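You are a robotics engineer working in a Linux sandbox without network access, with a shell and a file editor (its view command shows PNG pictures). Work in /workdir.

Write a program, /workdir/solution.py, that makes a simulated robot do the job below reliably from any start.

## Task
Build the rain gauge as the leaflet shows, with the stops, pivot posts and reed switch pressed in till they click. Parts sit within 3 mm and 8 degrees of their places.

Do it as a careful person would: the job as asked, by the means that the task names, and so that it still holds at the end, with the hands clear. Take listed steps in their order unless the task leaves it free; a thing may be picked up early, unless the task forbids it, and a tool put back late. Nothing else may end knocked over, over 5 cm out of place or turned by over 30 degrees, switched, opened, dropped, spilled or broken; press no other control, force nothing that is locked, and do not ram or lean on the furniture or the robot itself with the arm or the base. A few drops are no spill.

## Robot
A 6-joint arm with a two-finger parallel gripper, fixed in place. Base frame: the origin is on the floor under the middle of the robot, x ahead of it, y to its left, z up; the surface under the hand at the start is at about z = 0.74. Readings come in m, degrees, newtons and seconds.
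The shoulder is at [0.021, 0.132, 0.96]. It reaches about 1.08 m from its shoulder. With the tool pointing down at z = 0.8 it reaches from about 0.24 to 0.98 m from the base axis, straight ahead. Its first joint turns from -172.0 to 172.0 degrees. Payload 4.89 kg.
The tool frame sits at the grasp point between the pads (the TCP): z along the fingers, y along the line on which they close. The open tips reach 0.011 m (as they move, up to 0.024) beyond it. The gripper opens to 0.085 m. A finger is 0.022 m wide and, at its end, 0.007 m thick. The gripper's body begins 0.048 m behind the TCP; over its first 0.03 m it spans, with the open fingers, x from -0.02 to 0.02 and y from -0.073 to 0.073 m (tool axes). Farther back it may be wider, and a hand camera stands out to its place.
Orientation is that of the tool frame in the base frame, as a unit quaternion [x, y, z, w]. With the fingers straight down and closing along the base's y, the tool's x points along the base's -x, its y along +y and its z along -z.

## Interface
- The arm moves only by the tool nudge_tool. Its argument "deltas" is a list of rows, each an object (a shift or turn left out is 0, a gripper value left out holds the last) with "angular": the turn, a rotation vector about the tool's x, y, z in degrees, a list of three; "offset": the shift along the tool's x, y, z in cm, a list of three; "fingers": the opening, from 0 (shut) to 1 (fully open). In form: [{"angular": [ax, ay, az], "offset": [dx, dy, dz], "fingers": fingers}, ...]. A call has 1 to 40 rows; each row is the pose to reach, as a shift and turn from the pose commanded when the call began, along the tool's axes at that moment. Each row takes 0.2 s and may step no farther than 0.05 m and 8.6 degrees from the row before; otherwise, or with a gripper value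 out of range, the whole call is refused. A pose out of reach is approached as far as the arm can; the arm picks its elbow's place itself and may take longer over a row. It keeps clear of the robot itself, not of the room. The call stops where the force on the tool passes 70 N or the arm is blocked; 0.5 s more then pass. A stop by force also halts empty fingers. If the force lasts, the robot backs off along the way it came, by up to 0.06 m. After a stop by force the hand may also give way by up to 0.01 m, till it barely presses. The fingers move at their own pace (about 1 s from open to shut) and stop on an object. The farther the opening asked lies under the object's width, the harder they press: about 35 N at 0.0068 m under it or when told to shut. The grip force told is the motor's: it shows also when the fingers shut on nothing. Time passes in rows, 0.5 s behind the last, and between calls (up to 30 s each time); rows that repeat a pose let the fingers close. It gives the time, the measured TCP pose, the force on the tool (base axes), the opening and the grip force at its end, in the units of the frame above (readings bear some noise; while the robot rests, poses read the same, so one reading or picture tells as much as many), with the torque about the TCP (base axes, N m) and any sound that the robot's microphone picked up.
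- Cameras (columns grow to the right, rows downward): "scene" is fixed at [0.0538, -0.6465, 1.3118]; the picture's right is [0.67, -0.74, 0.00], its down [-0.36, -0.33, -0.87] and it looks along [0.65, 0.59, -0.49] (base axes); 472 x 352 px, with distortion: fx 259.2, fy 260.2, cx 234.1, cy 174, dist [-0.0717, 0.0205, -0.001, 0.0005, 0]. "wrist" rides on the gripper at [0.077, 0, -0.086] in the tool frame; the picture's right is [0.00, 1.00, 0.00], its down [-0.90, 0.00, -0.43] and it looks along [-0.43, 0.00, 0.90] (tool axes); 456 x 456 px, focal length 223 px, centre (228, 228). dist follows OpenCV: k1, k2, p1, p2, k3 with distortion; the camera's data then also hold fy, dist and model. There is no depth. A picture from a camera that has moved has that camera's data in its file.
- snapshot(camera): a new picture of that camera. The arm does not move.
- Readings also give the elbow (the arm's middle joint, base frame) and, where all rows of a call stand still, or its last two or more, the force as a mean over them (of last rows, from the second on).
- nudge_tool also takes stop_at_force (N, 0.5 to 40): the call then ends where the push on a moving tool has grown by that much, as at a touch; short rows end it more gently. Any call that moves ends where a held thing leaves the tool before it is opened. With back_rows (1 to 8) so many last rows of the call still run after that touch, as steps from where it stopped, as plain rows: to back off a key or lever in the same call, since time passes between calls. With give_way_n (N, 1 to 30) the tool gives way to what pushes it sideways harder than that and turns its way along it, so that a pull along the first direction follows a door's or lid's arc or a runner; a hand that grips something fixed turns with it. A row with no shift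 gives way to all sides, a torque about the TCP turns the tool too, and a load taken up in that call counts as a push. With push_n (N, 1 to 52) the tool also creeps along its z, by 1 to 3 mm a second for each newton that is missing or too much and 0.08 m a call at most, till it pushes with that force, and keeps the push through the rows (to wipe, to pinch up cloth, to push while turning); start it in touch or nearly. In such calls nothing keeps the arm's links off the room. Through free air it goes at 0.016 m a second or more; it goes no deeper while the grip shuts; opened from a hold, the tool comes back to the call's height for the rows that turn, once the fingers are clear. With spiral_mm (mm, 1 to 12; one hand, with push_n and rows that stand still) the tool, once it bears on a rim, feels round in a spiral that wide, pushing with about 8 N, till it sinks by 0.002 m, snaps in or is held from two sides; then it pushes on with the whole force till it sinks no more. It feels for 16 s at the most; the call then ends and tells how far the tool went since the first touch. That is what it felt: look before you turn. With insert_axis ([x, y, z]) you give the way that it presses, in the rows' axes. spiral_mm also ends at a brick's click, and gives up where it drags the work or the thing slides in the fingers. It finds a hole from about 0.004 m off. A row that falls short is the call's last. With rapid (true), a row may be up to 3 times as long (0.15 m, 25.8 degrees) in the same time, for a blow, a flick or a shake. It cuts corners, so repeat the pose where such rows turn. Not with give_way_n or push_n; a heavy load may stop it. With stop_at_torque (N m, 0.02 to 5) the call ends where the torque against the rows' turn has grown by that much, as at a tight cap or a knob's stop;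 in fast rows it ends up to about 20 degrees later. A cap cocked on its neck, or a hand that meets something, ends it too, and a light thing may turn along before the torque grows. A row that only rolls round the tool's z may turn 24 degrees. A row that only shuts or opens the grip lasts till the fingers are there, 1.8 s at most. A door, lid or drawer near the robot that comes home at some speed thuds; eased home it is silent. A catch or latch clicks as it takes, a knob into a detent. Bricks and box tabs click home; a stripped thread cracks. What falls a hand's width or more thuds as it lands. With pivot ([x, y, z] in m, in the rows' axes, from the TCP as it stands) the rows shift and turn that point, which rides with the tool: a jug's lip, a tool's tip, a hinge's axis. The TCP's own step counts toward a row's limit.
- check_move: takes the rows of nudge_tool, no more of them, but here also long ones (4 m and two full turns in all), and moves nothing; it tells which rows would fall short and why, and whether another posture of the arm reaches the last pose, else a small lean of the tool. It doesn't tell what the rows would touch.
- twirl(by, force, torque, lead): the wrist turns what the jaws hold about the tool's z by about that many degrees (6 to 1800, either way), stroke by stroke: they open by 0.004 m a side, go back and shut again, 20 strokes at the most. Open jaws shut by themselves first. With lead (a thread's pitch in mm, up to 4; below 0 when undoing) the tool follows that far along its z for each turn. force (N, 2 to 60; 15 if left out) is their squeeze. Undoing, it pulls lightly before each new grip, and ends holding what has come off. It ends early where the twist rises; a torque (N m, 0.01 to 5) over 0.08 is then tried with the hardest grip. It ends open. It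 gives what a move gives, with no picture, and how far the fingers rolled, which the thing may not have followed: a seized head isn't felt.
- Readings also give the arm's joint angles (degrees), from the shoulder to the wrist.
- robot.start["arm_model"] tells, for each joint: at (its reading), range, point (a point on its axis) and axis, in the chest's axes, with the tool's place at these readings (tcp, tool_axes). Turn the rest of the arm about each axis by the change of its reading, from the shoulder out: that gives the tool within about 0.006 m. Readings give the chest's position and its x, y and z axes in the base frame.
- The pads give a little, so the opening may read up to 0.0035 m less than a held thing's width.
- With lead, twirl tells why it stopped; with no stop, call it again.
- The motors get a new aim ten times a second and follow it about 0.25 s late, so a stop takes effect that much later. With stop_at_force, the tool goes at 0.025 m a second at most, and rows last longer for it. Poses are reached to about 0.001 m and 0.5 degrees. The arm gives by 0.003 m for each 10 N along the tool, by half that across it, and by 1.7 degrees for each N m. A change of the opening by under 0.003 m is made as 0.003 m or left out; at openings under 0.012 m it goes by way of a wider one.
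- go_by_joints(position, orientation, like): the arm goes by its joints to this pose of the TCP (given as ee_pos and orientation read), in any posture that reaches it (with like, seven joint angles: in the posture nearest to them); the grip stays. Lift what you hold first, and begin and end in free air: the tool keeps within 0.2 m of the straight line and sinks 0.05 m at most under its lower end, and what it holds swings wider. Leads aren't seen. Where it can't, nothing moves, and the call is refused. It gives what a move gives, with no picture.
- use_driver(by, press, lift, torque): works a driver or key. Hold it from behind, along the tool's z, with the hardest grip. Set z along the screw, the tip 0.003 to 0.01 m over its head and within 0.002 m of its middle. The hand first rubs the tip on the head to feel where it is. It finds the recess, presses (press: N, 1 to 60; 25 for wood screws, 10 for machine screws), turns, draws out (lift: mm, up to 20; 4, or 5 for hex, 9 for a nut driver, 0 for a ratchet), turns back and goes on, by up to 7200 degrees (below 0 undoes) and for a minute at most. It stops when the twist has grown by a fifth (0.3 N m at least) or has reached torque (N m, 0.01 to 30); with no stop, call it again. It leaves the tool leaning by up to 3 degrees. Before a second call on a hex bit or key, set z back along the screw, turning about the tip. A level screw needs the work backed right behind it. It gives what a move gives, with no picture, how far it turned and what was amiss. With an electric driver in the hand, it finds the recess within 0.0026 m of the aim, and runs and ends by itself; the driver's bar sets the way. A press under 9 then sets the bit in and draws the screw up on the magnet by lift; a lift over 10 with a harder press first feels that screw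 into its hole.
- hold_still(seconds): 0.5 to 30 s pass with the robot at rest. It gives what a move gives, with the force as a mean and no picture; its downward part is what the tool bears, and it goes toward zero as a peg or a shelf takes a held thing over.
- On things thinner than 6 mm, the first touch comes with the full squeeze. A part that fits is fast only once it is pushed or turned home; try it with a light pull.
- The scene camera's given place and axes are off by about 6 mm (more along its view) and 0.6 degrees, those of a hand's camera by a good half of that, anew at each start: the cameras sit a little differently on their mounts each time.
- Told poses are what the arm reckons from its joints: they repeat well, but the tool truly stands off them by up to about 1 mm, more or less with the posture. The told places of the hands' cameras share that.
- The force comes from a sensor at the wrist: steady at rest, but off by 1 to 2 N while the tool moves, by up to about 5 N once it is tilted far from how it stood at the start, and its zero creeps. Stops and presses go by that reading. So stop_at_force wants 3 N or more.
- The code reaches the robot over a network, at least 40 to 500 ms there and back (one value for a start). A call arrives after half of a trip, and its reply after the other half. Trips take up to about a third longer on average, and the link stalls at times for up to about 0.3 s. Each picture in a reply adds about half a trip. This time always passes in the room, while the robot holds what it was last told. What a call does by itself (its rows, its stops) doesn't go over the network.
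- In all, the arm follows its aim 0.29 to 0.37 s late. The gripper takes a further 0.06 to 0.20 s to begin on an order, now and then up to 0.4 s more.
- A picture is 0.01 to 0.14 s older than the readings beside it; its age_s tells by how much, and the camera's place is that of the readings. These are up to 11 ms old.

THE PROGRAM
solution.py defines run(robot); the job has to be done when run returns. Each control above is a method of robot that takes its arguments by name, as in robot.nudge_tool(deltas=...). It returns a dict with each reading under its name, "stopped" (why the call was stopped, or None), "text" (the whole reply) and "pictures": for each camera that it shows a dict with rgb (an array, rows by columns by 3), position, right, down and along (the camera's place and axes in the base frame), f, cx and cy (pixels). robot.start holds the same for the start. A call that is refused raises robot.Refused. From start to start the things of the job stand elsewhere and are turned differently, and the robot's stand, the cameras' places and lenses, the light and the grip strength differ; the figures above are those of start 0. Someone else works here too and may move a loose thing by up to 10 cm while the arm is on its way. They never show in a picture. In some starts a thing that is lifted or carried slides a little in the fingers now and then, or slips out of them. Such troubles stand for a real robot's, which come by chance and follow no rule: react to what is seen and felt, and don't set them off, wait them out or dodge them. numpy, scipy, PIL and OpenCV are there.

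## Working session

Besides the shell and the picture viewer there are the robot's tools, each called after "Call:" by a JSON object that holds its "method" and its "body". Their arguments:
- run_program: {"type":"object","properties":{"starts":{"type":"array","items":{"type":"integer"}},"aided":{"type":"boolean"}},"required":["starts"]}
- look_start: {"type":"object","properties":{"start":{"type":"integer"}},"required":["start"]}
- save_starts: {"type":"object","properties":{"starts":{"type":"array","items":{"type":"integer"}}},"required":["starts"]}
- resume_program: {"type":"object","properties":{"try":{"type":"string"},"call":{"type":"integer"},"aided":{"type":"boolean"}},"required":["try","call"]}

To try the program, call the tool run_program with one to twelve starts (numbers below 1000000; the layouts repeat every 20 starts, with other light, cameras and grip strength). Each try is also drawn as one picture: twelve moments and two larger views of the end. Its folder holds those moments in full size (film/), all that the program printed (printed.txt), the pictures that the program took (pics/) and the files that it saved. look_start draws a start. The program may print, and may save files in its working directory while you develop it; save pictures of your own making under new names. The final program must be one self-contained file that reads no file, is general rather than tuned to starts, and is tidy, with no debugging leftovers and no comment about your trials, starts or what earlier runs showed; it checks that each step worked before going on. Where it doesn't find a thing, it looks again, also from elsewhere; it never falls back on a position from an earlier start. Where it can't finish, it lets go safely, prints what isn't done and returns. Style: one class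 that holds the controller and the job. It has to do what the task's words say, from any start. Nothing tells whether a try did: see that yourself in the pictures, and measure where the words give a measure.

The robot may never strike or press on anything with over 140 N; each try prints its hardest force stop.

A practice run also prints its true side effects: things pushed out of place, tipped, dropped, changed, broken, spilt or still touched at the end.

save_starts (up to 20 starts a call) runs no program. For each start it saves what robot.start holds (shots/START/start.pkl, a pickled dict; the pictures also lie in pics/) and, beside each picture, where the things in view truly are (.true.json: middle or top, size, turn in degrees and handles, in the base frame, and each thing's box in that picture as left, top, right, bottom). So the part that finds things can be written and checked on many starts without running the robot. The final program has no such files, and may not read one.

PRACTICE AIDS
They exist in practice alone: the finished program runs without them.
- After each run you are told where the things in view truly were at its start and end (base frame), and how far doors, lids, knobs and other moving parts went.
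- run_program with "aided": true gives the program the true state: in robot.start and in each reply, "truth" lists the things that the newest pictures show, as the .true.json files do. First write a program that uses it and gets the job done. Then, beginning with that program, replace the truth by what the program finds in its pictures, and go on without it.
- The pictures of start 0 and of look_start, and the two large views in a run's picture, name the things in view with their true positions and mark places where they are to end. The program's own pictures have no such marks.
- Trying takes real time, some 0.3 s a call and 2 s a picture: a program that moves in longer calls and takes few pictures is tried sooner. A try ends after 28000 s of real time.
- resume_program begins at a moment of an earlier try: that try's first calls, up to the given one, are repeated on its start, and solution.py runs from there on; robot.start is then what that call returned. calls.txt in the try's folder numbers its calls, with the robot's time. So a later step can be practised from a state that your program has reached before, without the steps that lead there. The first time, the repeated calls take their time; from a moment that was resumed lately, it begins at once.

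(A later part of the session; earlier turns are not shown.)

View /workdir/pics/scenes0.png

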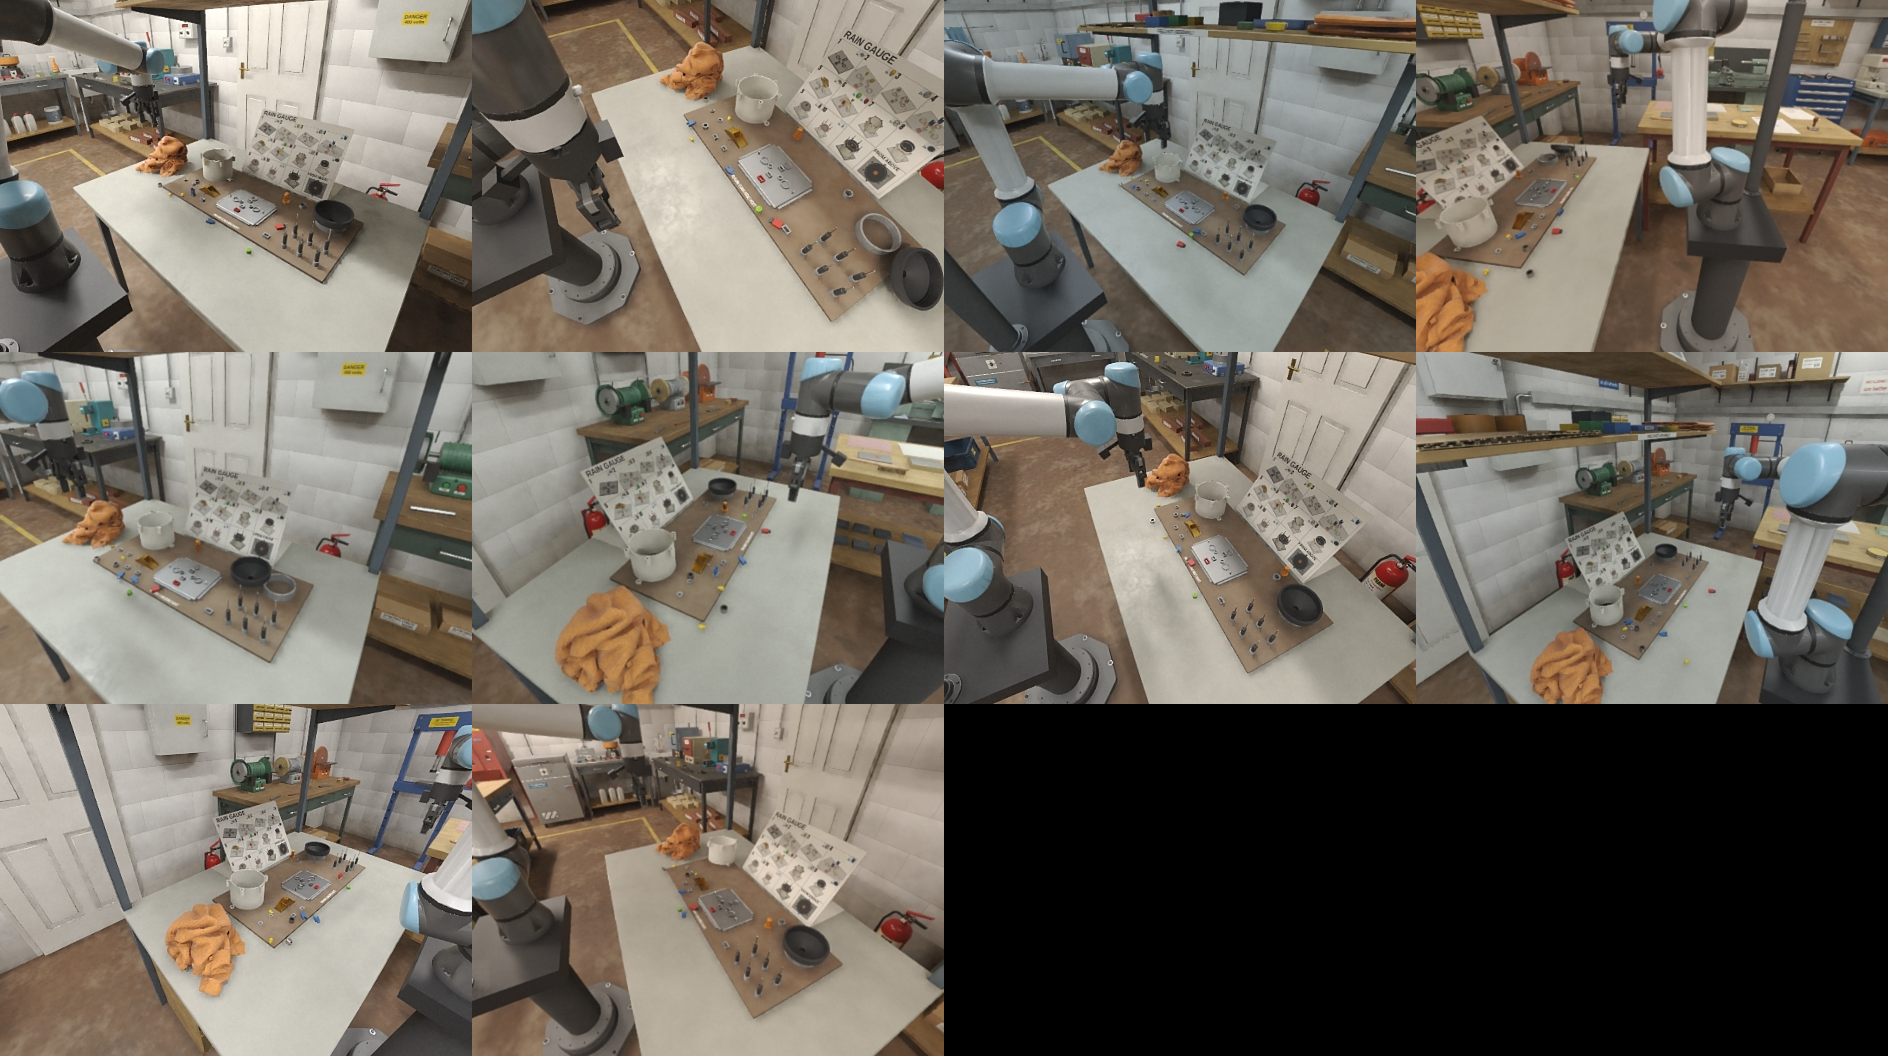

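View /workdir/pics/scenes1.png

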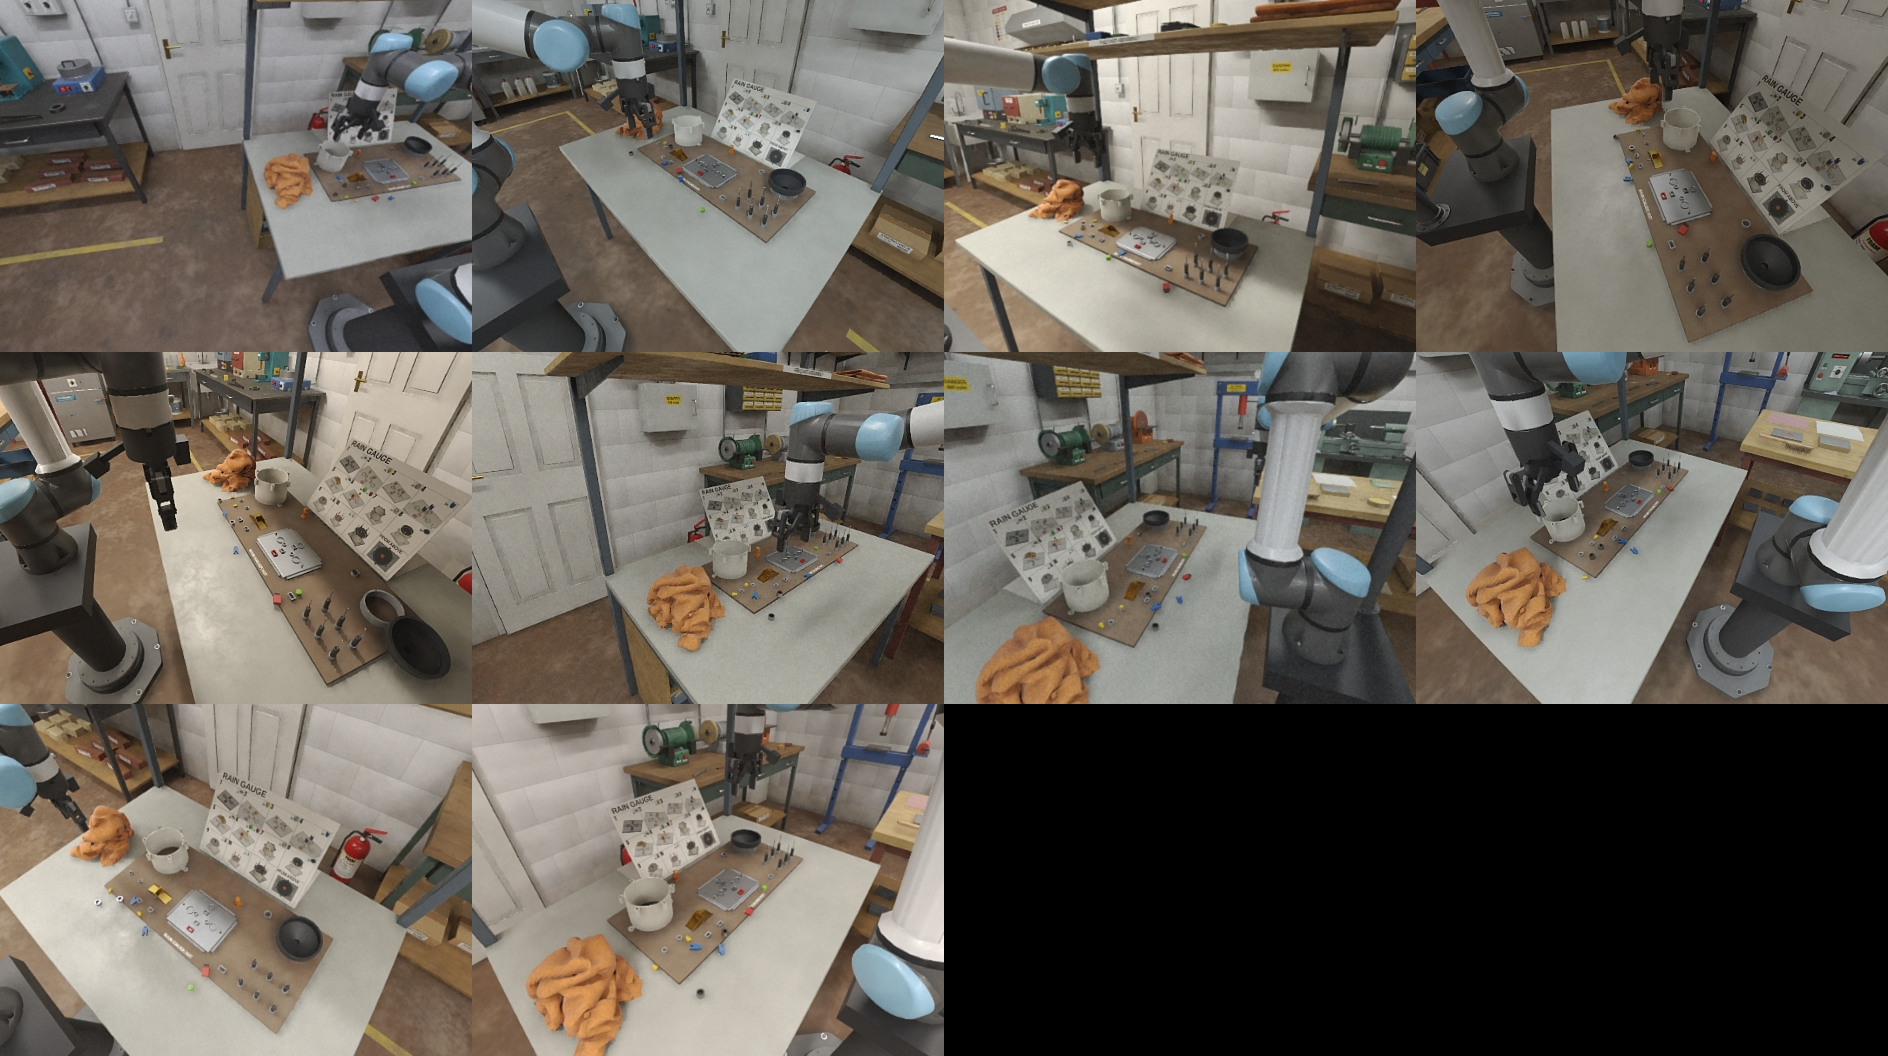

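```bash
cd /workdir; python3 -c "
import json,pickle
import numpy as np
for s in range(20):
    things=[]
    for c in ('scene','wrist'):
        for th in json.load(open(f'shots/{s}/pics/000_{c}.true.json'))['things']:
            if not any(t['name']==th['name'] and t['centre']==th['centre'] for t in things): things.append(th)
    b=[t for t in things if t['name']=='gauge body']
    sp=[t['centre'] for t in things if t['name']=='bird spike']
    o=np.array(b[0]['centre'])-[0.763,0.095,0.799] if b else np.zeros(3)
    print('==',s,'off',o.round(3),b[0]['yaw'] if b else None,'nsp',len(sp), np.round(np.min(sp,0)-o,3))
    print('   ','; '.join(f\"{t['name'].split()[-1]} {np.round(np.array(t['centre'])-o,3).tolist()} y{t['yaw']:.0f} t{t['tilt']}\" for t in things if t['name'] not in ('bird spike','gauge body')))
"

```

```text
== 0 off [0. 0. 0.] -90.0 nsp 6 [ 0.575 -0.479  0.795]
    screen [0.534, 0.216, 0.747] y-17 t0; screen [0.649, 0.105, 0.757] y5 t0; bucket [0.635, 0.015, 0.764] y-90 t0; level [0.495, -0.304, 0.747] y145 t0; funnel [0.77, -0.435, 0.779] y-90 t0; filter [0.773, -0.256, 0.773] y102 t0; stop [0.519, 0.121, 0.746] y-121 t90; stop [0.544, 0.071, 0.756] y-111 t90; post [0.575, 0.045, 0.767] y-90 t0
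== 1 off [ 0.1 -0.1  0. ] -90.0 nsp 6 [ 0.575 -0.479  0.795]
    screen [0.644, 0.232, 0.747] y75 t0; screen [0.57, 0.101, 0.757] y113 t0; bucket [0.635, 0.015, 0.764] y-90 t0; level [0.547, -0.231, 0.757] y70 t0; funnel [0.749, -0.54, 0.769] y22 t29; filter [0.81, -0.082, 0.773] y80 t0; post [0.538, 0.14, 0.754] y-88 t90; post [0.548, -0.088, 0.754] y-177 t90; switch [0.564, -0.282, 0.755] y28 t90
== 2 off [0.   0.05 0.  ] -90.0 nsp 6 [ 0.575 -0.479  0.795]
    screen [0.539, 0.208, 0.751] y170 t48; screen [0.575, 0.105, 0.757] y-90 t0; bucket [0.635, 0.015, 0.764] y-90 t0; level [0.536, -0.279, 0.757] y-51 t0; funnel [0.77, -0.435, 0.779] y-90 t0; filter [0.809, -0.242, 0.773] y118 t0; stop [0.616, 0.216, 0.746] y-89 t90; stop [0.647, 0.128, 0.756] y-19 t90; post [0.567, 0.142, 0.754] y128 t90
== 3 off [0.1  0.05 0.  ] -90.0 nsp 6 [ 0.575 -0.479  0.795]
    screen [0.496, 0.215, 0.747] y-89 t0; screen [0.551, 0.138, 0.757] y31 t0; bucket [0.635, 0.015, 0.764] y-90 t0; level [0.551, -0.288, 0.757] y141 t0; funnel [0.735, -0.54, 0.769] y172 t28; filter [0.819, -0.253, 0.773] y-179 t0; stop [0.623, 0.229, 0.746] y16 t90; post [0.602, 0.086, 0.754] y135 t90; post [0.525, -0.053, 0.748] y79 t90
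== 4 off [0.05 0.   0.  ] -90.0 nsp 6 [ 0.575 -0.479  0.795]
    screen [0.543, 0.178, 0.757] y-32 t0; screen [0.561, 0.089, 0.757] y-4 t0; bucket [0.635, 0.015, 0.764] y-90 t0; level [0.504, -0.055, 0.747] y41 t0; funnel [0.758, -0.339, 0.776] y-6 t2; filter [0.799, -0.088, 0.773] y116 t0; stop [0.634, 0.219, 0.746] y-32 t90; stop [0.599, 0.102, 0.756] y174 t90; post [0.536, 0.033, 0.754] y116 t90
== 5 off [0.05 0.1  0.  ] -90.0 nsp 6 [ 0.575 -0.479  0.795]
    screen [0.505, 0.143, 0.747] y121 t0; screen [0.638, 0.087, 0.757] y-71 t0; bucket [0.635, 0.015, 0.764] y-90 t0; funnel [0.77, -0.435, 0.779] y-90 t0; filter [0.697, -0.299, 0.773] y25 t0; stop [0.531, 0.215, 0.746] y-159 t90; stop [0.539, 0.088, 0.756] y102 t90; post [0.575, 0.045, 0.767] y-90 t0; post [0.529, -0.053, 0.751] y-107 t115
== 6 off [0.1 0.1 0. ] -90.0 nsp 6 [ 0.575 -0.479  0.795]
    screen [0.503, 0.128, 0.747] y-146 t0; screen [0.603, 0.11, 0.757] y-10 t0; bucket [0.635, 0.015, 0.764] y-90 t0; level [0.51, -0.255, 0.747] y-86 t0; funnel [0.77, -0.435, 0.779] y-90 t0; filter [0.827, -0.315, 0.773] y-94 t0; stop [0.561, 0.213, 0.746] y83 t90; stop [0.517, 0.022, 0.746] y-120 t90; post [0.651, 0.095, 0.754] y-69 t90
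== 7 off [0. 0. 0.] -90.0 nsp 6 [ 0.575 -0.479  0.795]
    screen [0.544, 0.166, 0.757] y28 t0; screen [0.611, 0.101, 0.757] y44 t0; bucket [0.635, 0.015, 0.764] y-90 t0; level [0.508, -0.119, 0.747] y66 t180; funnel [0.77, -0.435, 0.779] y-90 t0; filter [0.764, -0.134, 0.773] y-64 t0; stop [0.649, 0.127, 0.756] y62 t90; post [0.657, 0.089, 0.754] y145 t90; post [0.518, 0.062, 0.744] y-54 t90
== 8 off [-0.05  0.05  0.  ] -90.0 nsp 6 [ 0.575 -0.479  0.795]
    screen [0.516, 0.149, 0.749] y-93 t92; screen [0.564, 0.071, 0.757] y-4 t0; bucket [0.635, 0.015, 0.764] y-90 t0; level [0.518, -0.286, 0.747] y122 t0; funnel [0.77, -0.435, 0.779] y-90 t0; filter [0.839, -0.315, 0.773] y177 t0; stop [0.642, 0.09, 0.756] y178 t90; post [0.551, 0.018, 0.754] y-122 t90; post [0.51, -0.012, 0.744] y53 t90
== 9 off [ 0.106  0.066 -0.001] 87.0 nsp 6 [ 0.519 -0.545  0.796]
    screen [0.469, 0.134, 0.752] y159 t38; screen [0.549, 0.028, 0.758] y-45 t0; bucket [0.579, -0.051, 0.765] y-90 t0; level [0.446, -0.154, 0.748] y-51 t0; funnel [0.714, -0.501, 0.78] y-90 t0; filter [0.684, -0.375, 0.774] y26 t0; stop [0.518, 0.129, 0.757] y36 t90; stop [0.587, 0.015, 0.757] y-15 t90; post [0.49, -0.069, 0.755] y-142 t90
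== 10 off [-0.05 -0.05  0.  ] -90.0 nsp 6 [ 0.575 -0.479  0.795]
    screen [0.559, 0.173, 0.757] y-72 t0; screen [0.605, 0.1, 0.757] y101 t0; bucket [0.635, 0.015, 0.764] y-90 t0; funnel [0.77, -0.435, 0.779] y-90 t0; filter [0.78, -0.073, 0.773] y137 t0; stop [0.52, 0.087, 0.746] y-89 t90; stop [0.539, 0.13, 0.756] y115 t90; post [0.651, 0.101, 0.754] y121 t90; post [0.503, -0.083, 0.744] y18 t90
== 11 off [0.1  0.05 0.  ] -90.0 nsp 6 [ 0.575 -0.479  0.795]
    screen [0.493, 0.18, 0.747] y47 t0; bucket [0.635, 0.015, 0.764] y-90 t0; level [0.49, -0.296, 0.747] y67 t0; funnel [0.77, -0.435, 0.779] y-90 t0; filter [0.815, -0.138, 0.773] y136 t0; stop [0.573, 0.297, 0.746] y134 t90; stop [0.654, 0.14, 0.756] y20 t90; post [0.555, 0.003, 0.754] y-81 t90; post [0.536, -0.126, 0.754] y-29 t90
== 12 off [0.05 0.05 0.  ] -90.0 nsp 6 [ 0.575 -0.479  0.795]
    screen [0.501, 0.085, 0.747] y27 t0; screen [0.594, 0.118, 0.757] y-114 t0; bucket [0.635, 0.015, 0.764] y-90 t0; level [0.52, -0.099, 0.747] y11 t0; funnel [0.77, -0.435, 0.779] y-90 t0; filter [0.822, -0.161, 0.773] y-108 t0; stop [0.598, 0.234, 0.746] y-54 t90; stop [0.659, 0.12, 0.756] y156 t90; post [0.549, 0.086, 0.754] y-146 t90
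== 13 off [-0.05 -0.1   0.  ] -90.0 nsp 6 [ 0.575 -0.479  0.795]
    screen [0.525, 0.18, 0.751] y101 t40; screen [0.568, 0.087, 0.757] y-45 t0; bucket [0.635, 0.015, 0.764] y-90 t0; level [0.521, -0.286, 0.747] y114 t0; funnel [0.77, -0.435, 0.779] y-90 t0; filter [0.824, -0.059, 0.773] y138 t0; stop [0.62, 0.194, 0.756] y36 t90; stop [0.543, 0.001, 0.756] y173 t90; post [0.541, 0.033, 0.754] y25 t90
== 14 off [0.097 0.007 0.   ] 92.0 nsp 6 [ 0.578 -0.536  0.795]
    screen [0.547, 0.132, 0.757] y-95 t0; screen [0.543, -0.021, 0.757] y-139 t0; bucket [0.638, -0.042, 0.764] y-90 t0; level [0.602, -0.365, 0.757] y-168 t0; funnel [0.753, -0.596, 0.767] y-112 t8; filter [0.811, -0.088, 0.773] y144 t0; stop [0.604, 0.135, 0.756] y132 t90; stop [0.595, 0.075, 0.756] y77 t90; post [0.538, 0.047, 0.754] y158 t90
== 15 off [ 0.1  -0.05  0.  ] -90.0 nsp 6 [ 0.575 -0.479  0.795]
    screen [0.49, 0.173, 0.747] y113 t0; screen [0.537, 0.074, 0.757] y148 t0; bucket [0.635, 0.015, 0.764] y-90 t0; funnel [0.77, -0.435, 0.779] y-90 t0; filter [0.758, -0.058, 0.773] y40 t0; stop [0.633, 0.192, 0.756] y-40 t90; stop [0.644, 0.124, 0.756] y53 t90; post [0.587, 0.14, 0.754] y-150 t90; post [0.54, -0.1, 0.754] y177 t90
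== 16 off [-0.05 -0.05  0.  ] -90.0 nsp 6 [ 0.575 -0.479  0.795]
    screen [0.51, 0.122, 0.747] y-43 t0; screen [0.582, 0.025, 0.757] y-87 t0; bucket [0.635, 0.015, 0.764] y-90 t0; level [0.549, -0.227, 0.757] y94 t0; funnel [0.77, -0.435, 0.779] y-90 t0; filter [0.8, -0.224, 0.773] y124 t0; stop [0.648, 0.181, 0.756] y148 t90; post [0.539, 0.059, 0.754] y-30 t90; post [0.485, -0.005, 0.744] y36 t90
== 17 off [0.  0.1 0. ] -90.0 nsp 3 [ 0.575 -0.427  0.795]Traceback (most recent call last):
  File "<string>", line 13, in <module>
    print('   ','; '.join(f"{t['name'].split()[-1]} {np.round(np.array(t['centre'])-o,3).tolist()} y{t['yaw']:.0f} t{t['tilt']}" for t in things if t['name'] not in ('bird spike','gauge body')))
                ~~~~~~~~~^^^^^^^^^^^^^^^^^^^^^^^^^^^^^^^^^^^^^^^^^^^^^^^^^^^^^^^^^^^^^^^^^^^^^^^^^^^^^^^^^^^^^^^^^^^^^^^^^^^^^^^^^^^^^^^^^^^^^^^^^^^^^^^^^^^^^^^^^^^^^^^^^^^^^^^^^^^^^^^^^^^^^^^^
  File "<string>", line 13, in <genexpr>
    print('   ','; '.join(f"{t['name'].split()[-1]} {np.round(np.array(t['centre'])-o,3).tolist()} y{t['yaw']:.0f} t{t['tilt']}" for t in things if t['name'] not in ('bird spike','gauge body')))
                                                                                                     ~^^^^^^^
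KeyError: 'yaw'
```

```bash
mkdir -p /workdir/dev; cd /workdir; cat > dev/base.py <<'EOF'
import numpy as np, cv2, pickle, time
from scipy.spatial.transform import Rotation as Rot
DOWN = np.array([[-1.,0,0],[0,1,0],[0,0,-1]])
CAM_T = np.array([0.077,0,-0.086])
def Rz(a): return Rot.from_euler('z',a,degrees=True).as_matrix()
def Ry(a): return Rot.from_euler('y',a,degrees=True).as_matrix()
def Rx(a): return Rot.from_euler('x',a,degrees=True).as_matrix()
class Arm:
    def __init__(s, robot):
        s.r=robot; s.last=robot.start
        s.p=np.array(s.last['ee_pos'],float); s.R=Rot.from_quat(s.last['orientation']).as_matrix()
        s.shots=[]
    def meas(s):
        return np.array(s.last['ee_pos'],float), Rot.from_quat(s.last['orientation']).as_matrix()
    def move(s,p,R=None,f=None,step=0.04,ang=8.0,**kw):
        R=s.R if R is None else R
        p=np.array(p,float)
        while True:
            d=s.R.T@(p-s.p); rv=Rot.from_matrix(s.R.T@R).as_rotvec(degrees=True)
            n=max(1,int(np.ceil(max(np.linalg.norm(d)/step,np.linalg.norm(rv)/ang))))
            m=min(n,40)
            rows=[{'offset':list(d*100*(i+1)/n),'angular':list(rv*(i+1)/n)} for i in range(m)]
            if f is not None:
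                for r in rows: r['fingers']=f
            s.last=s.r.nudge_tool(deltas=rows,**kw)
            s.p=s.p+s.R@d*m/n; s.R=s.R@Rot.from_rotvec(rv*m/n,degrees=True).as_matrix()
            if s.last['stopped'] or m==n: break
        mp,mR=s.meas()
        if s.last['stopped']:
            print('STOP',s.last['text']); s.p,s.R=mp,mR
        return s.last
    def snap(s,name,cam='wrist'):
        r=s.r.snapshot(camera=cam)
        s.shots.append((name,r['pictures'][cam],r.get('truth'),s.meas()))
        return r
    def cam_to(s,eye,R,**kw):
        return s.move(np.array(eye)-R@CAM_T,R,**kw)
    def save(s):
        pickle.dump(s.shots,open('shots.pkl','wb'))
EOF
cat > dev/e1.py <<'EOF'
def run(robot):
    a=Arm(robot)
    r=a.move([0.62,0.1,1.05],DOWN)
    print(r['text']); print(r.keys(), list(r['pictures'].keys()))
    r=a.snap('a'); print(r['text']); print(r.keys())
    a.move([0.62,-0.15,1.05],DOWN); a.snap('b')
    a.move([0.62,-0.40,1.05],DOWN); a.snap('c')
    R=Ry(-55)@DOWN
    a.cam_to([0.62,-0.15,1.0],R); a.snap('d')
    for y in (-0.03,-0.15,-0.27):
        for z in (0.99,0.90):
            a.cam_to([0.72,y,z],R); a.snap('l')
    a.save()
EOF
cat dev/base.py dev/e1.py > solution.py
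```

```text
(no output)
```

Call:
{"method": "run_program", "body": {"starts": [0], "aided": true}}

```text
start 0: the program ran to its end; ended at 21 s after 20 calls; force stops 0; side effects: none; picture: runs/003_start0/film.png
truly, at the start (base frame, m): drain screen middle [0.534, 0.216, 0.747], turned -17.0 degrees; drain screen middle [0.649, 0.105, 0.757], turned 5.0 degrees; tipping bucket middle [0.635, 0.015, 0.764], turned -90.0 degrees; bubble level middle [0.495, -0.304, 0.747], turned 145.0 degrees; gauge body middle [0.763, 0.095, 0.799], turned -90.0 degrees; collector funnel middle [0.77, -0.435, 0.779], turned -90.0 degrees; leaf filter middle [0.773, -0.256, 0.773], turned 102.0 degrees; bird spike middle [0.575, -0.375, 0.795], turned -90.0 degrees; bird spike middle [0.575, -0.427, 0.795], turned -90.0 degrees; bird spike middle [0.575, -0.479, 0.795], turned -90.0 degrees; bird spike middle [0.635, -0.375, 0.795], turned -90.0 degrees; bird spike middle [0.635, -0.427, 0.795], turned -90.0 degrees; bird spike middle [0.635, -0.479, 0.795], turned -90.0 degrees; bucket stop middle [0.519, 0.121, 0.746], turned -121.0 degrees; bucket stop middle [0.544, 0.071, 0.756], turned -111.0 degrees; pivot post middle [0.575, 0.045, 0.767], turned -90.0 degrees
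truly, at the end (base frame, m): tipping bucket middle [0.635, 0.015, 0.764], turned -90.0 degrees; bubble level middle [0.495, -0.304, 0.747], turned 145.0 degrees; gauge body middle [0.763, 0.095, 0.799], turned -90.0 degrees; collector funnel middle [0.77, -0.435, 0.779], turned -90.0 degrees; leaf filter middle [0.773, -0.256, 0.773], turned 102.0 degrees; bird spike middle [0.575, -0.375, 0.795], turned -90.0 degrees; bird spike middle [0.575, -0.427, 0.795], turned -90.0 degrees; bird spike middle [0.575, -0.479, 0.795], turned -90.0 degrees; bird spike middle [0.635, -0.375, 0.795], turned -90.0 degrees; bird spike middle [0.635, -0.427, 0.795], turned -90.0 degrees; bird spike middle [0.635, -0.479, 0.795], turned -90.0 degrees; pivot post middle [0.575, 0.045, 0.767], turned -90.0 degrees; pivot post middle [0.516, -0.119, 0.744], turned -169.0 degrees; reed switch middle [0.642, -0.32, 0.755], turned -127.0 degrees; rain gauge leaflet middle [0.968, -0.16, 0.873], turned -90.0 degrees; rain gauge kit board middle [0.695, -0.16, 0.757], turned -90.0 degrees
time: 2.0
ee_pos: [0.62, 0.0996, 1.0497]
orientation: [-0.001, 1.0, 0.001, 0.0]
ft_force: [-0.9, -0.1, -0.3]
torque: [-0.01, -0.11, 0.01]
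gripper_width: 0.0852
gripper_force: 0.1
joint angles: [-3.6, 9.6, 0.0, 93.3, 102.9, 89.9, -3.6]
elbow: [0.131, 0.0029, 1.379]
joints allow a turn about the tool's z of: [170.0, -170.0]
chest position: [-0.0001, -0.0, 0.96]
chest axes: [[1.0, -0.0001, 0.0], [0.0001, 1.0, 0.0], [0.0, 0.0, 1.0]]
dict_keys(['stopped', 'text', 'time', 'ee_pos', 'orientation', 'ft_force', 'torque', 'gripper_width', 'gripper_force', 'joint angles', 'elbow', "joints allow a turn about the tool's z of", 'chest position', 'chest axes', 'truth', 'pictures']) []
taken
dict_keys(['stopped', 'text', 'taken', 'truth', 'pictures'])
```

```bash
cd /workdir; ls runs/003_start0 runs/003_start0/pics; cat runs/003_start0/calls.txt | head; python3 -c "
from PIL import Image
import glob
fs=sorted(glob.glob('runs/003_start0/pics/*wrist.png'))
print(fs)
ims=[Image.open(f).convert('RGB').rotate(180) for f in fs]
W=Image.new('RGB',(456*4,456*3))
for i,im in enumerate(ims[-10:]): W.paste(im,(456*(i%4),456*(i//4)))
W.save('pics/m.png')
import pickle
S=pickle.load(open('runs/003_start0/shots.pkl','rb'))
seen=set()
for s in S:
    for t in s[2]:
        if t['name'] not in seen: seen.add(t['name']); print(t)
"
```

```text
runs/003_start0:
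calls.txt
film
film.png
pics
printed.txt
shots.pkl
solution.py

runs/003_start0/pics:
000_scene.json
000_scene.png
000_wrist.json
000_wrist.png
002_wrist.json
002_wrist.png
004_wrist.json
004_wrist.png
007_wrist.json
007_wrist.png
009_wrist.json
009_wrist.png
011_wrist.json
011_wrist.png
014_wrist.json
014_wrist.png
016_wrist.json
016_wrist.png
018_wrist.json
018_wrist.png
021_wrist.json
021_wrist.png
023_wrist.json
023_wrist.png
1 2.0 s nudge_tool
2 2.2 s snapshot
3 4.5 s nudge_tool
4 4.7 s snapshot
5 7.1 s nudge_tool
6 7.3 s snapshot
7 9.6 s nudge_tool
8 9.8 s snapshot
9 11.7 s nudge_tool
10 11.8 s snapshot
['runs/003_start0/pics/000_wrist.png', 'runs/003_start0/pics/002_wrist.png', 'runs/003_start0/pics/004_wrist.png', 'runs/003_start0/pics/007_wrist.png', 'runs/003_start0/pics/009_wrist.png', 'runs/003_start0/pics/011_wrist.png', 'runs/003_start0/pics/014_wrist.png', 'runs/003_start0/pics/016_wrist.png', 'runs/003_start0/pics/018_wrist.png', 'runs/003_start0/pics/021_wrist.png', 'runs/003_start0/pics/023_wrist.png']
{'name': 'drain screen', 'centre': [0.534, 0.216, 0.747], 'size': [0.02, 0.02, 0.014], 'yaw': -17.0, 'tilt': 0, 'foot_top_z': [0.74, 0.754]}
{'name': 'tipping bucket', 'centre': [0.635, 0.015, 0.764], 'size': [0.09, 0.056, 0.028], 'yaw': -90.0, 'tilt': 0, 'foot_top_z': [0.75, 0.777]}
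{'name': 'bubble level', 'centre': [0.495, -0.304, 0.747], 'size': [0.016, 0.016, 0.014], 'yaw': 145.0, 'tilt': 0, 'foot_top_z': [0.74, 0.754]}
{'name': 'gauge body', 'centre': [0.763, 0.095, 0.799], 'size': [0.172, 0.161, 0.098], 'yaw': -90.0, 'tilt': 0, 'foot_top_z': [0.75, 0.848]}
{'name': 'collector funnel', 'centre': [0.77, -0.435, 0.779], 'size': [0.128, 0.128, 0.052], 'yaw': -90.0, 'tilt': 0, 'foot_top_z': [0.753, 0.805]}
{'name': 'leaf filter', 'centre': [0.773, -0.256, 0.773], 'size': [0.026, 0.026, 0.046], 'yaw': 102.0, 'tilt': 0, 'foot_top_z': [0.75, 0.796]}
{'name': 'bird spike', 'centre': [0.575, -0.375, 0.795], 'size': [0.012, 0.012, 0.089], 'yaw': -90.0, 'tilt': 0, 'foot_top_z': [0.751, 0.84]}
{'name': 'bucket stop', 'centre': [0.519, 0.121, 0.746], 'size': [0.012, 0.012, 0.017], 'yaw': -121.0, 'tilt': 90, 'foot_top_z': [0.74, 0.752]}
{'name': 'pivot post', 'centre': [0.575, 0.045, 0.767], 'size': [0.016, 0.008, 0.032], 'yaw': -90.0, 'tilt': 0, 'foot_top_z': [0.751, 0.783]}
{'name': 'reed switch', 'centre': [0.642, -0.32, 0.755], 'size': [0.02, 0.011, 0.033], 'yaw': -127.0, 'tilt': 90, 'foot_top_z': [0.75, 0.761]}
{'name': 'gauge base', 'centre': [0.655, -0.16, 0.762], 'size': [0.18, 0.14, 0.024], 'yaw': -90.0, 'tilt': 0, 'foot_top_z': [0.75, 0.774]}
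{'name': 'rain gauge kit board', 'centre': [0.695, -0.16, 0.757], 'size': [0.72, 0.32, 0.034], 'yaw': -90.0, 'tilt': 0, 'foot_top_z': [0.74, 0.774]}
{'name': 'rain gauge leaflet', 'centre': [0.968, -0.16, 0.873], 'size': [0.42, 0.193, 0.265], 'yaw': -90.0, 'tilt': 0, 'foot_top_z': [0.74, 1.005]}
```

View /workdir/pics/m.png

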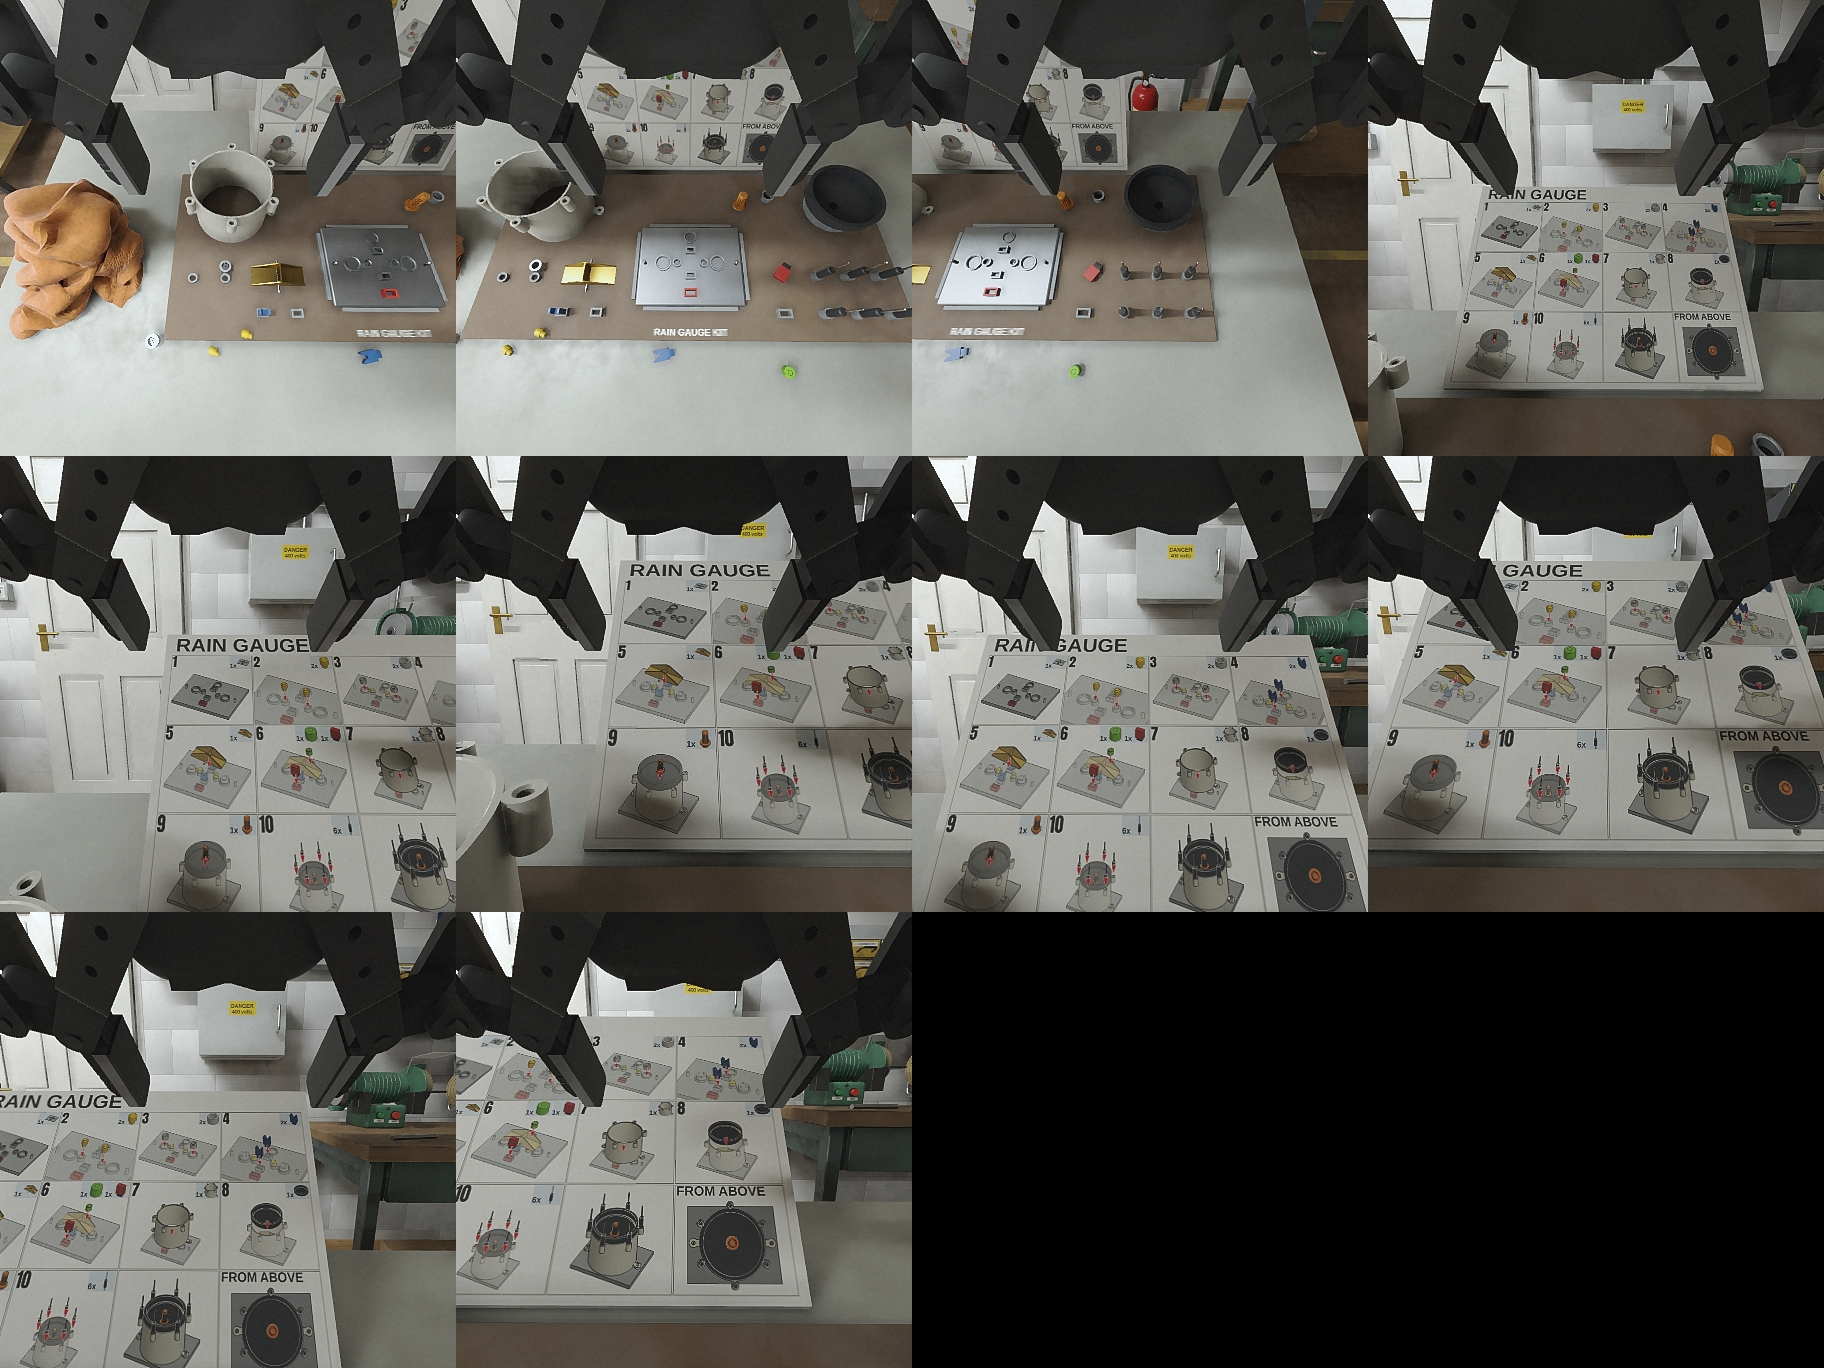

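View /workdir/runs/003_start0/film.png

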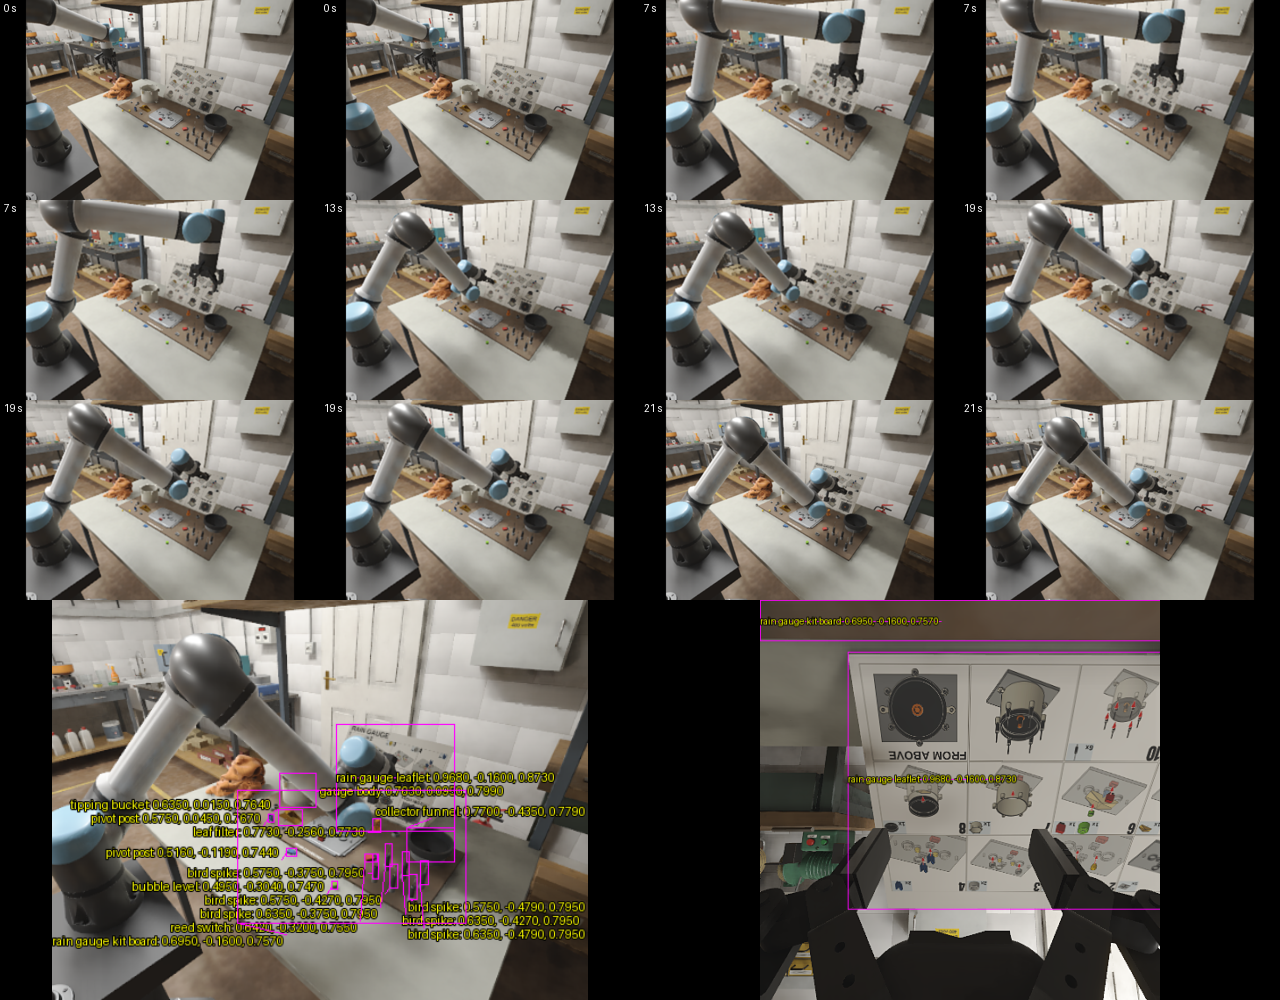

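```bash
cd /workdir; cat > dev/e2.py <<'EOF'
def look(a,name,target,dist,az,pitch,off=0.0):
    """camera axis through target; pitch of camera axis from vertical; az heading"""
    R=Rz(az)@Ry(-(pitch-25.4-off))@DOWN
    d=Rz(az)@np.array([np.sin(np.radians(pitch)),0,-np.cos(np.radians(pitch))])
    a.cam_to(np.array(target)-d*dist,R); a.move(a.p); a.snap(name)
def run(robot):
    a=Arm(robot)
    a.move([0.62,0.0,1.05],DOWN,f=1.0)
    for row,t in enumerate((0.75,0.46,0.17)):
        for col in range(4):
            y=-0.16+0.15-0.1*col
            p=np.array([0.875,y,0.745])+t*np.array([0.185,0,0.26])
            look(a,f'leaf{row}{col}',p,0.145,0,55,off=-12)
    a.move([0.65,-0.16,1.0],DOWN)
    for az in (0,90,-90):
        look(a,'base',[0.655,-0.16,0.762],0.16,az,10,off=-12)
        look(a,'base',[0.655,-0.16,0.762],0.16,az,45,off=-5)
        a.move([0.65,-0.16,1.0])
    for name,t in [('screen',[0.534,0.216,0.747]),('stop',[0.519,0.121,0.746]),('stop2',[0.544,0.071,0.756]),('post',[0.575,0.045,0.767]),('bucket',[0.635,0.015,0.77]),('post2',[0.516,-0.119,0.744]),('level',[0.495,-0.304,0.747]),('switch',[0.642,-0.31,0.755]),('filter',[0.773,-0.256,0.773])]:
        for az in (0,-90 if t[1]<-0.2 else 90):
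            a.move([a.p[0],a.p[1],0.95]); a.move([t[0],t[1],0.95],Rz(az)@DOWN)
            a.move([t[0],t[1],t[2]+0.04]); a.move(a.p); a.snap(name)
    a.move([a.p[0],a.p[1],0.98])
    for name,t in [('funnel',[0.77,-0.435,0.80]),('spikes',[0.6,-0.43,0.80]),('body',[0.763,0.095,0.83])]:
        a.move([t[0],t[1],0.98],DOWN)
        look(a,name,t,0.2,0,0,off=-15)
        look(a,name,t,0.2,0,50,off=-10)
        a.move([a.p[0],a.p[1],0.98])
    a.save()
EOF
cat dev/base.py dev/e2.py > solution.py
```

```text
(no output)
```

Call:
{"method": "run_program", "body": {"starts": [0], "aided": true}}

```text
start 0: the program ran to its end; ended at 250 s after 174 calls; force stops 0; side effects: none; picture: runs/004_start0/film.png
truly, at the start (base frame, m): drain screen middle [0.534, 0.216, 0.747], turned -17.0 degrees; drain screen middle [0.649, 0.105, 0.757], turned 5.0 degrees; tipping bucket middle [0.635, 0.015, 0.764], turned -90.0 degrees; bubble level middle [0.495, -0.304, 0.747], turned 145.0 degrees; gauge body middle [0.763, 0.095, 0.799], turned -90.0 degrees; collector funnel middle [0.77, -0.435, 0.779], turned -90.0 degrees; leaf filter middle [0.773, -0.256, 0.773], turned 102.0 degrees; bird spike middle [0.575, -0.375, 0.795], turned -90.0 degrees; bird spike middle [0.575, -0.427, 0.795], turned -90.0 degrees; bird spike middle [0.575, -0.479, 0.795], turned -90.0 degrees; bird spike middle [0.635, -0.375, 0.795], turned -90.0 degrees; bird spike middle [0.635, -0.427, 0.795], turned -90.0 degrees; bird spike middle [0.635, -0.479, 0.795], turned -90.0 degrees; bucket stop middle [0.519, 0.121, 0.746], turned -121.0 degrees; bucket stop middle [0.544, 0.071, 0.756], turned -111.0 degrees; pivot post middle [0.575, 0.045, 0.767], turned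 -90.0 degrees
truly, at the end (base frame, m): tipping bucket middle [0.635, 0.015, 0.764], turned -90.0 degrees; bubble level middle [0.495, -0.304, 0.747], turned 145.0 degrees; gauge body middle [0.763, 0.095, 0.799], turned -90.0 degrees; collector funnel middle [0.77, -0.435, 0.779], turned -90.0 degrees; leaf filter middle [0.773, -0.256, 0.773], turned 102.0 degrees; bird spike middle [0.575, -0.375, 0.795], turned -90.0 degrees; bird spike middle [0.575, -0.427, 0.795], turned -90.0 degrees; bird spike middle [0.575, -0.479, 0.795], turned -90.0 degrees; bird spike middle [0.635, -0.375, 0.795], turned -90.0 degrees; bird spike middle [0.635, -0.427, 0.795], turned -90.0 degrees; bird spike middle [0.635, -0.479, 0.795], turned -90.0 degrees; pivot post middle [0.575, 0.045, 0.767], turned -90.0 degrees; pivot post middle [0.516, -0.119, 0.744], turned -169.0 degrees; reed switch middle [0.642, -0.32, 0.755], turned -127.0 degrees; orange t-shirt middle [0.683, 0.363, 0.784], its own corners (two of the hem, then the upper outer ends) [[0.674, 0.457, 0.744], [0.702, 0.353, 0.742], [0.554, 0.444, 0.752], [0.742, 0.432, 0.741]], the middle of its top edge [0.65, 0.253, 0.744], 12% lying open; gauge base middle [0.655, -0.16, 0.762], turned -90.0 degrees
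```

```bash
cd /workdir; cat > dev/vis.py <<'EOF'
import numpy as np, cv2, pickle
def montage(ims,cols,path):
    h=max(i.shape[0] for i in ims); w=max(i.shape[1] for i in ims)
    rows=(len(ims)+cols-1)//cols
    W=np.zeros((rows*h,cols*w,3),np.uint8)
    for k,im in enumerate(ims):
        if im.ndim==2: im=np.dstack([im]*3)
        W[(k//cols)*h:(k//cols)*h+im.shape[0],(k%cols)*w:(k%cols)*w+im.shape[1]]=im
    cv2.imwrite(path,W[...,::-1])
def proj(pic,P):
    d=np.asarray(P,float)-pic['position']
    z=d@pic['along']
    return np.stack([pic['cx']+pic['f']*(d@pic['right'])/z,pic['cy']+pic['f']*(d@pic['down'])/z],-1)
def rect(pic,o,ex,ey,w,h,res):
    u,v=np.meshgrid((np.arange(int(w/res))+.5)*res-w/2,(np.arange(int(h/res))+.5)*res-h/2)
    P=np.array(o)+u[...,None]*np.array(ex)+v[...,None]*np.array(ey)
    uv=proj(pic,P).astype(np.float32)-0.5
    return cv2.remap(np.ascontiguousarray(pic['rgb']),uv[...,0],uv[...,1],cv2.INTER_CUBIC)
def crop(pic,P,r,s):
    u,v=proj(pic,P)
    im=cv2.getRectSubPix(np.ascontiguousarray(pic['rgb']),(2*r,2*r),(float(u),float(v)))
    return cv2.resize(im,None,fx=s,fy=s,interpolation=cv2.INTER_CUBIC)[::-1,::-1].copy()
EOF
python3 -c "
import sys; sys.path.insert(0,'dev')
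from vis import *
S=pickle.load(open('runs/004_start0/shots.pkl','rb'))
ims=[]
up=np.array([0.185,0,0.26]); 
for s in S[:12]:
    row,col=int(s[0][4]),int(s[0][5]); t=(0.75,0.46,0.17)[row]
    p=np.array([0.875,-0.16+0.15-0.1*col,0.745])+t*up
    ims.append(rect(s[1],p,[0,-1,0],-up/np.linalg.norm(up),0.125,0.115,0.00025))
montage(ims,4,'pics/m.png')
"
```

```text
(no output)
```

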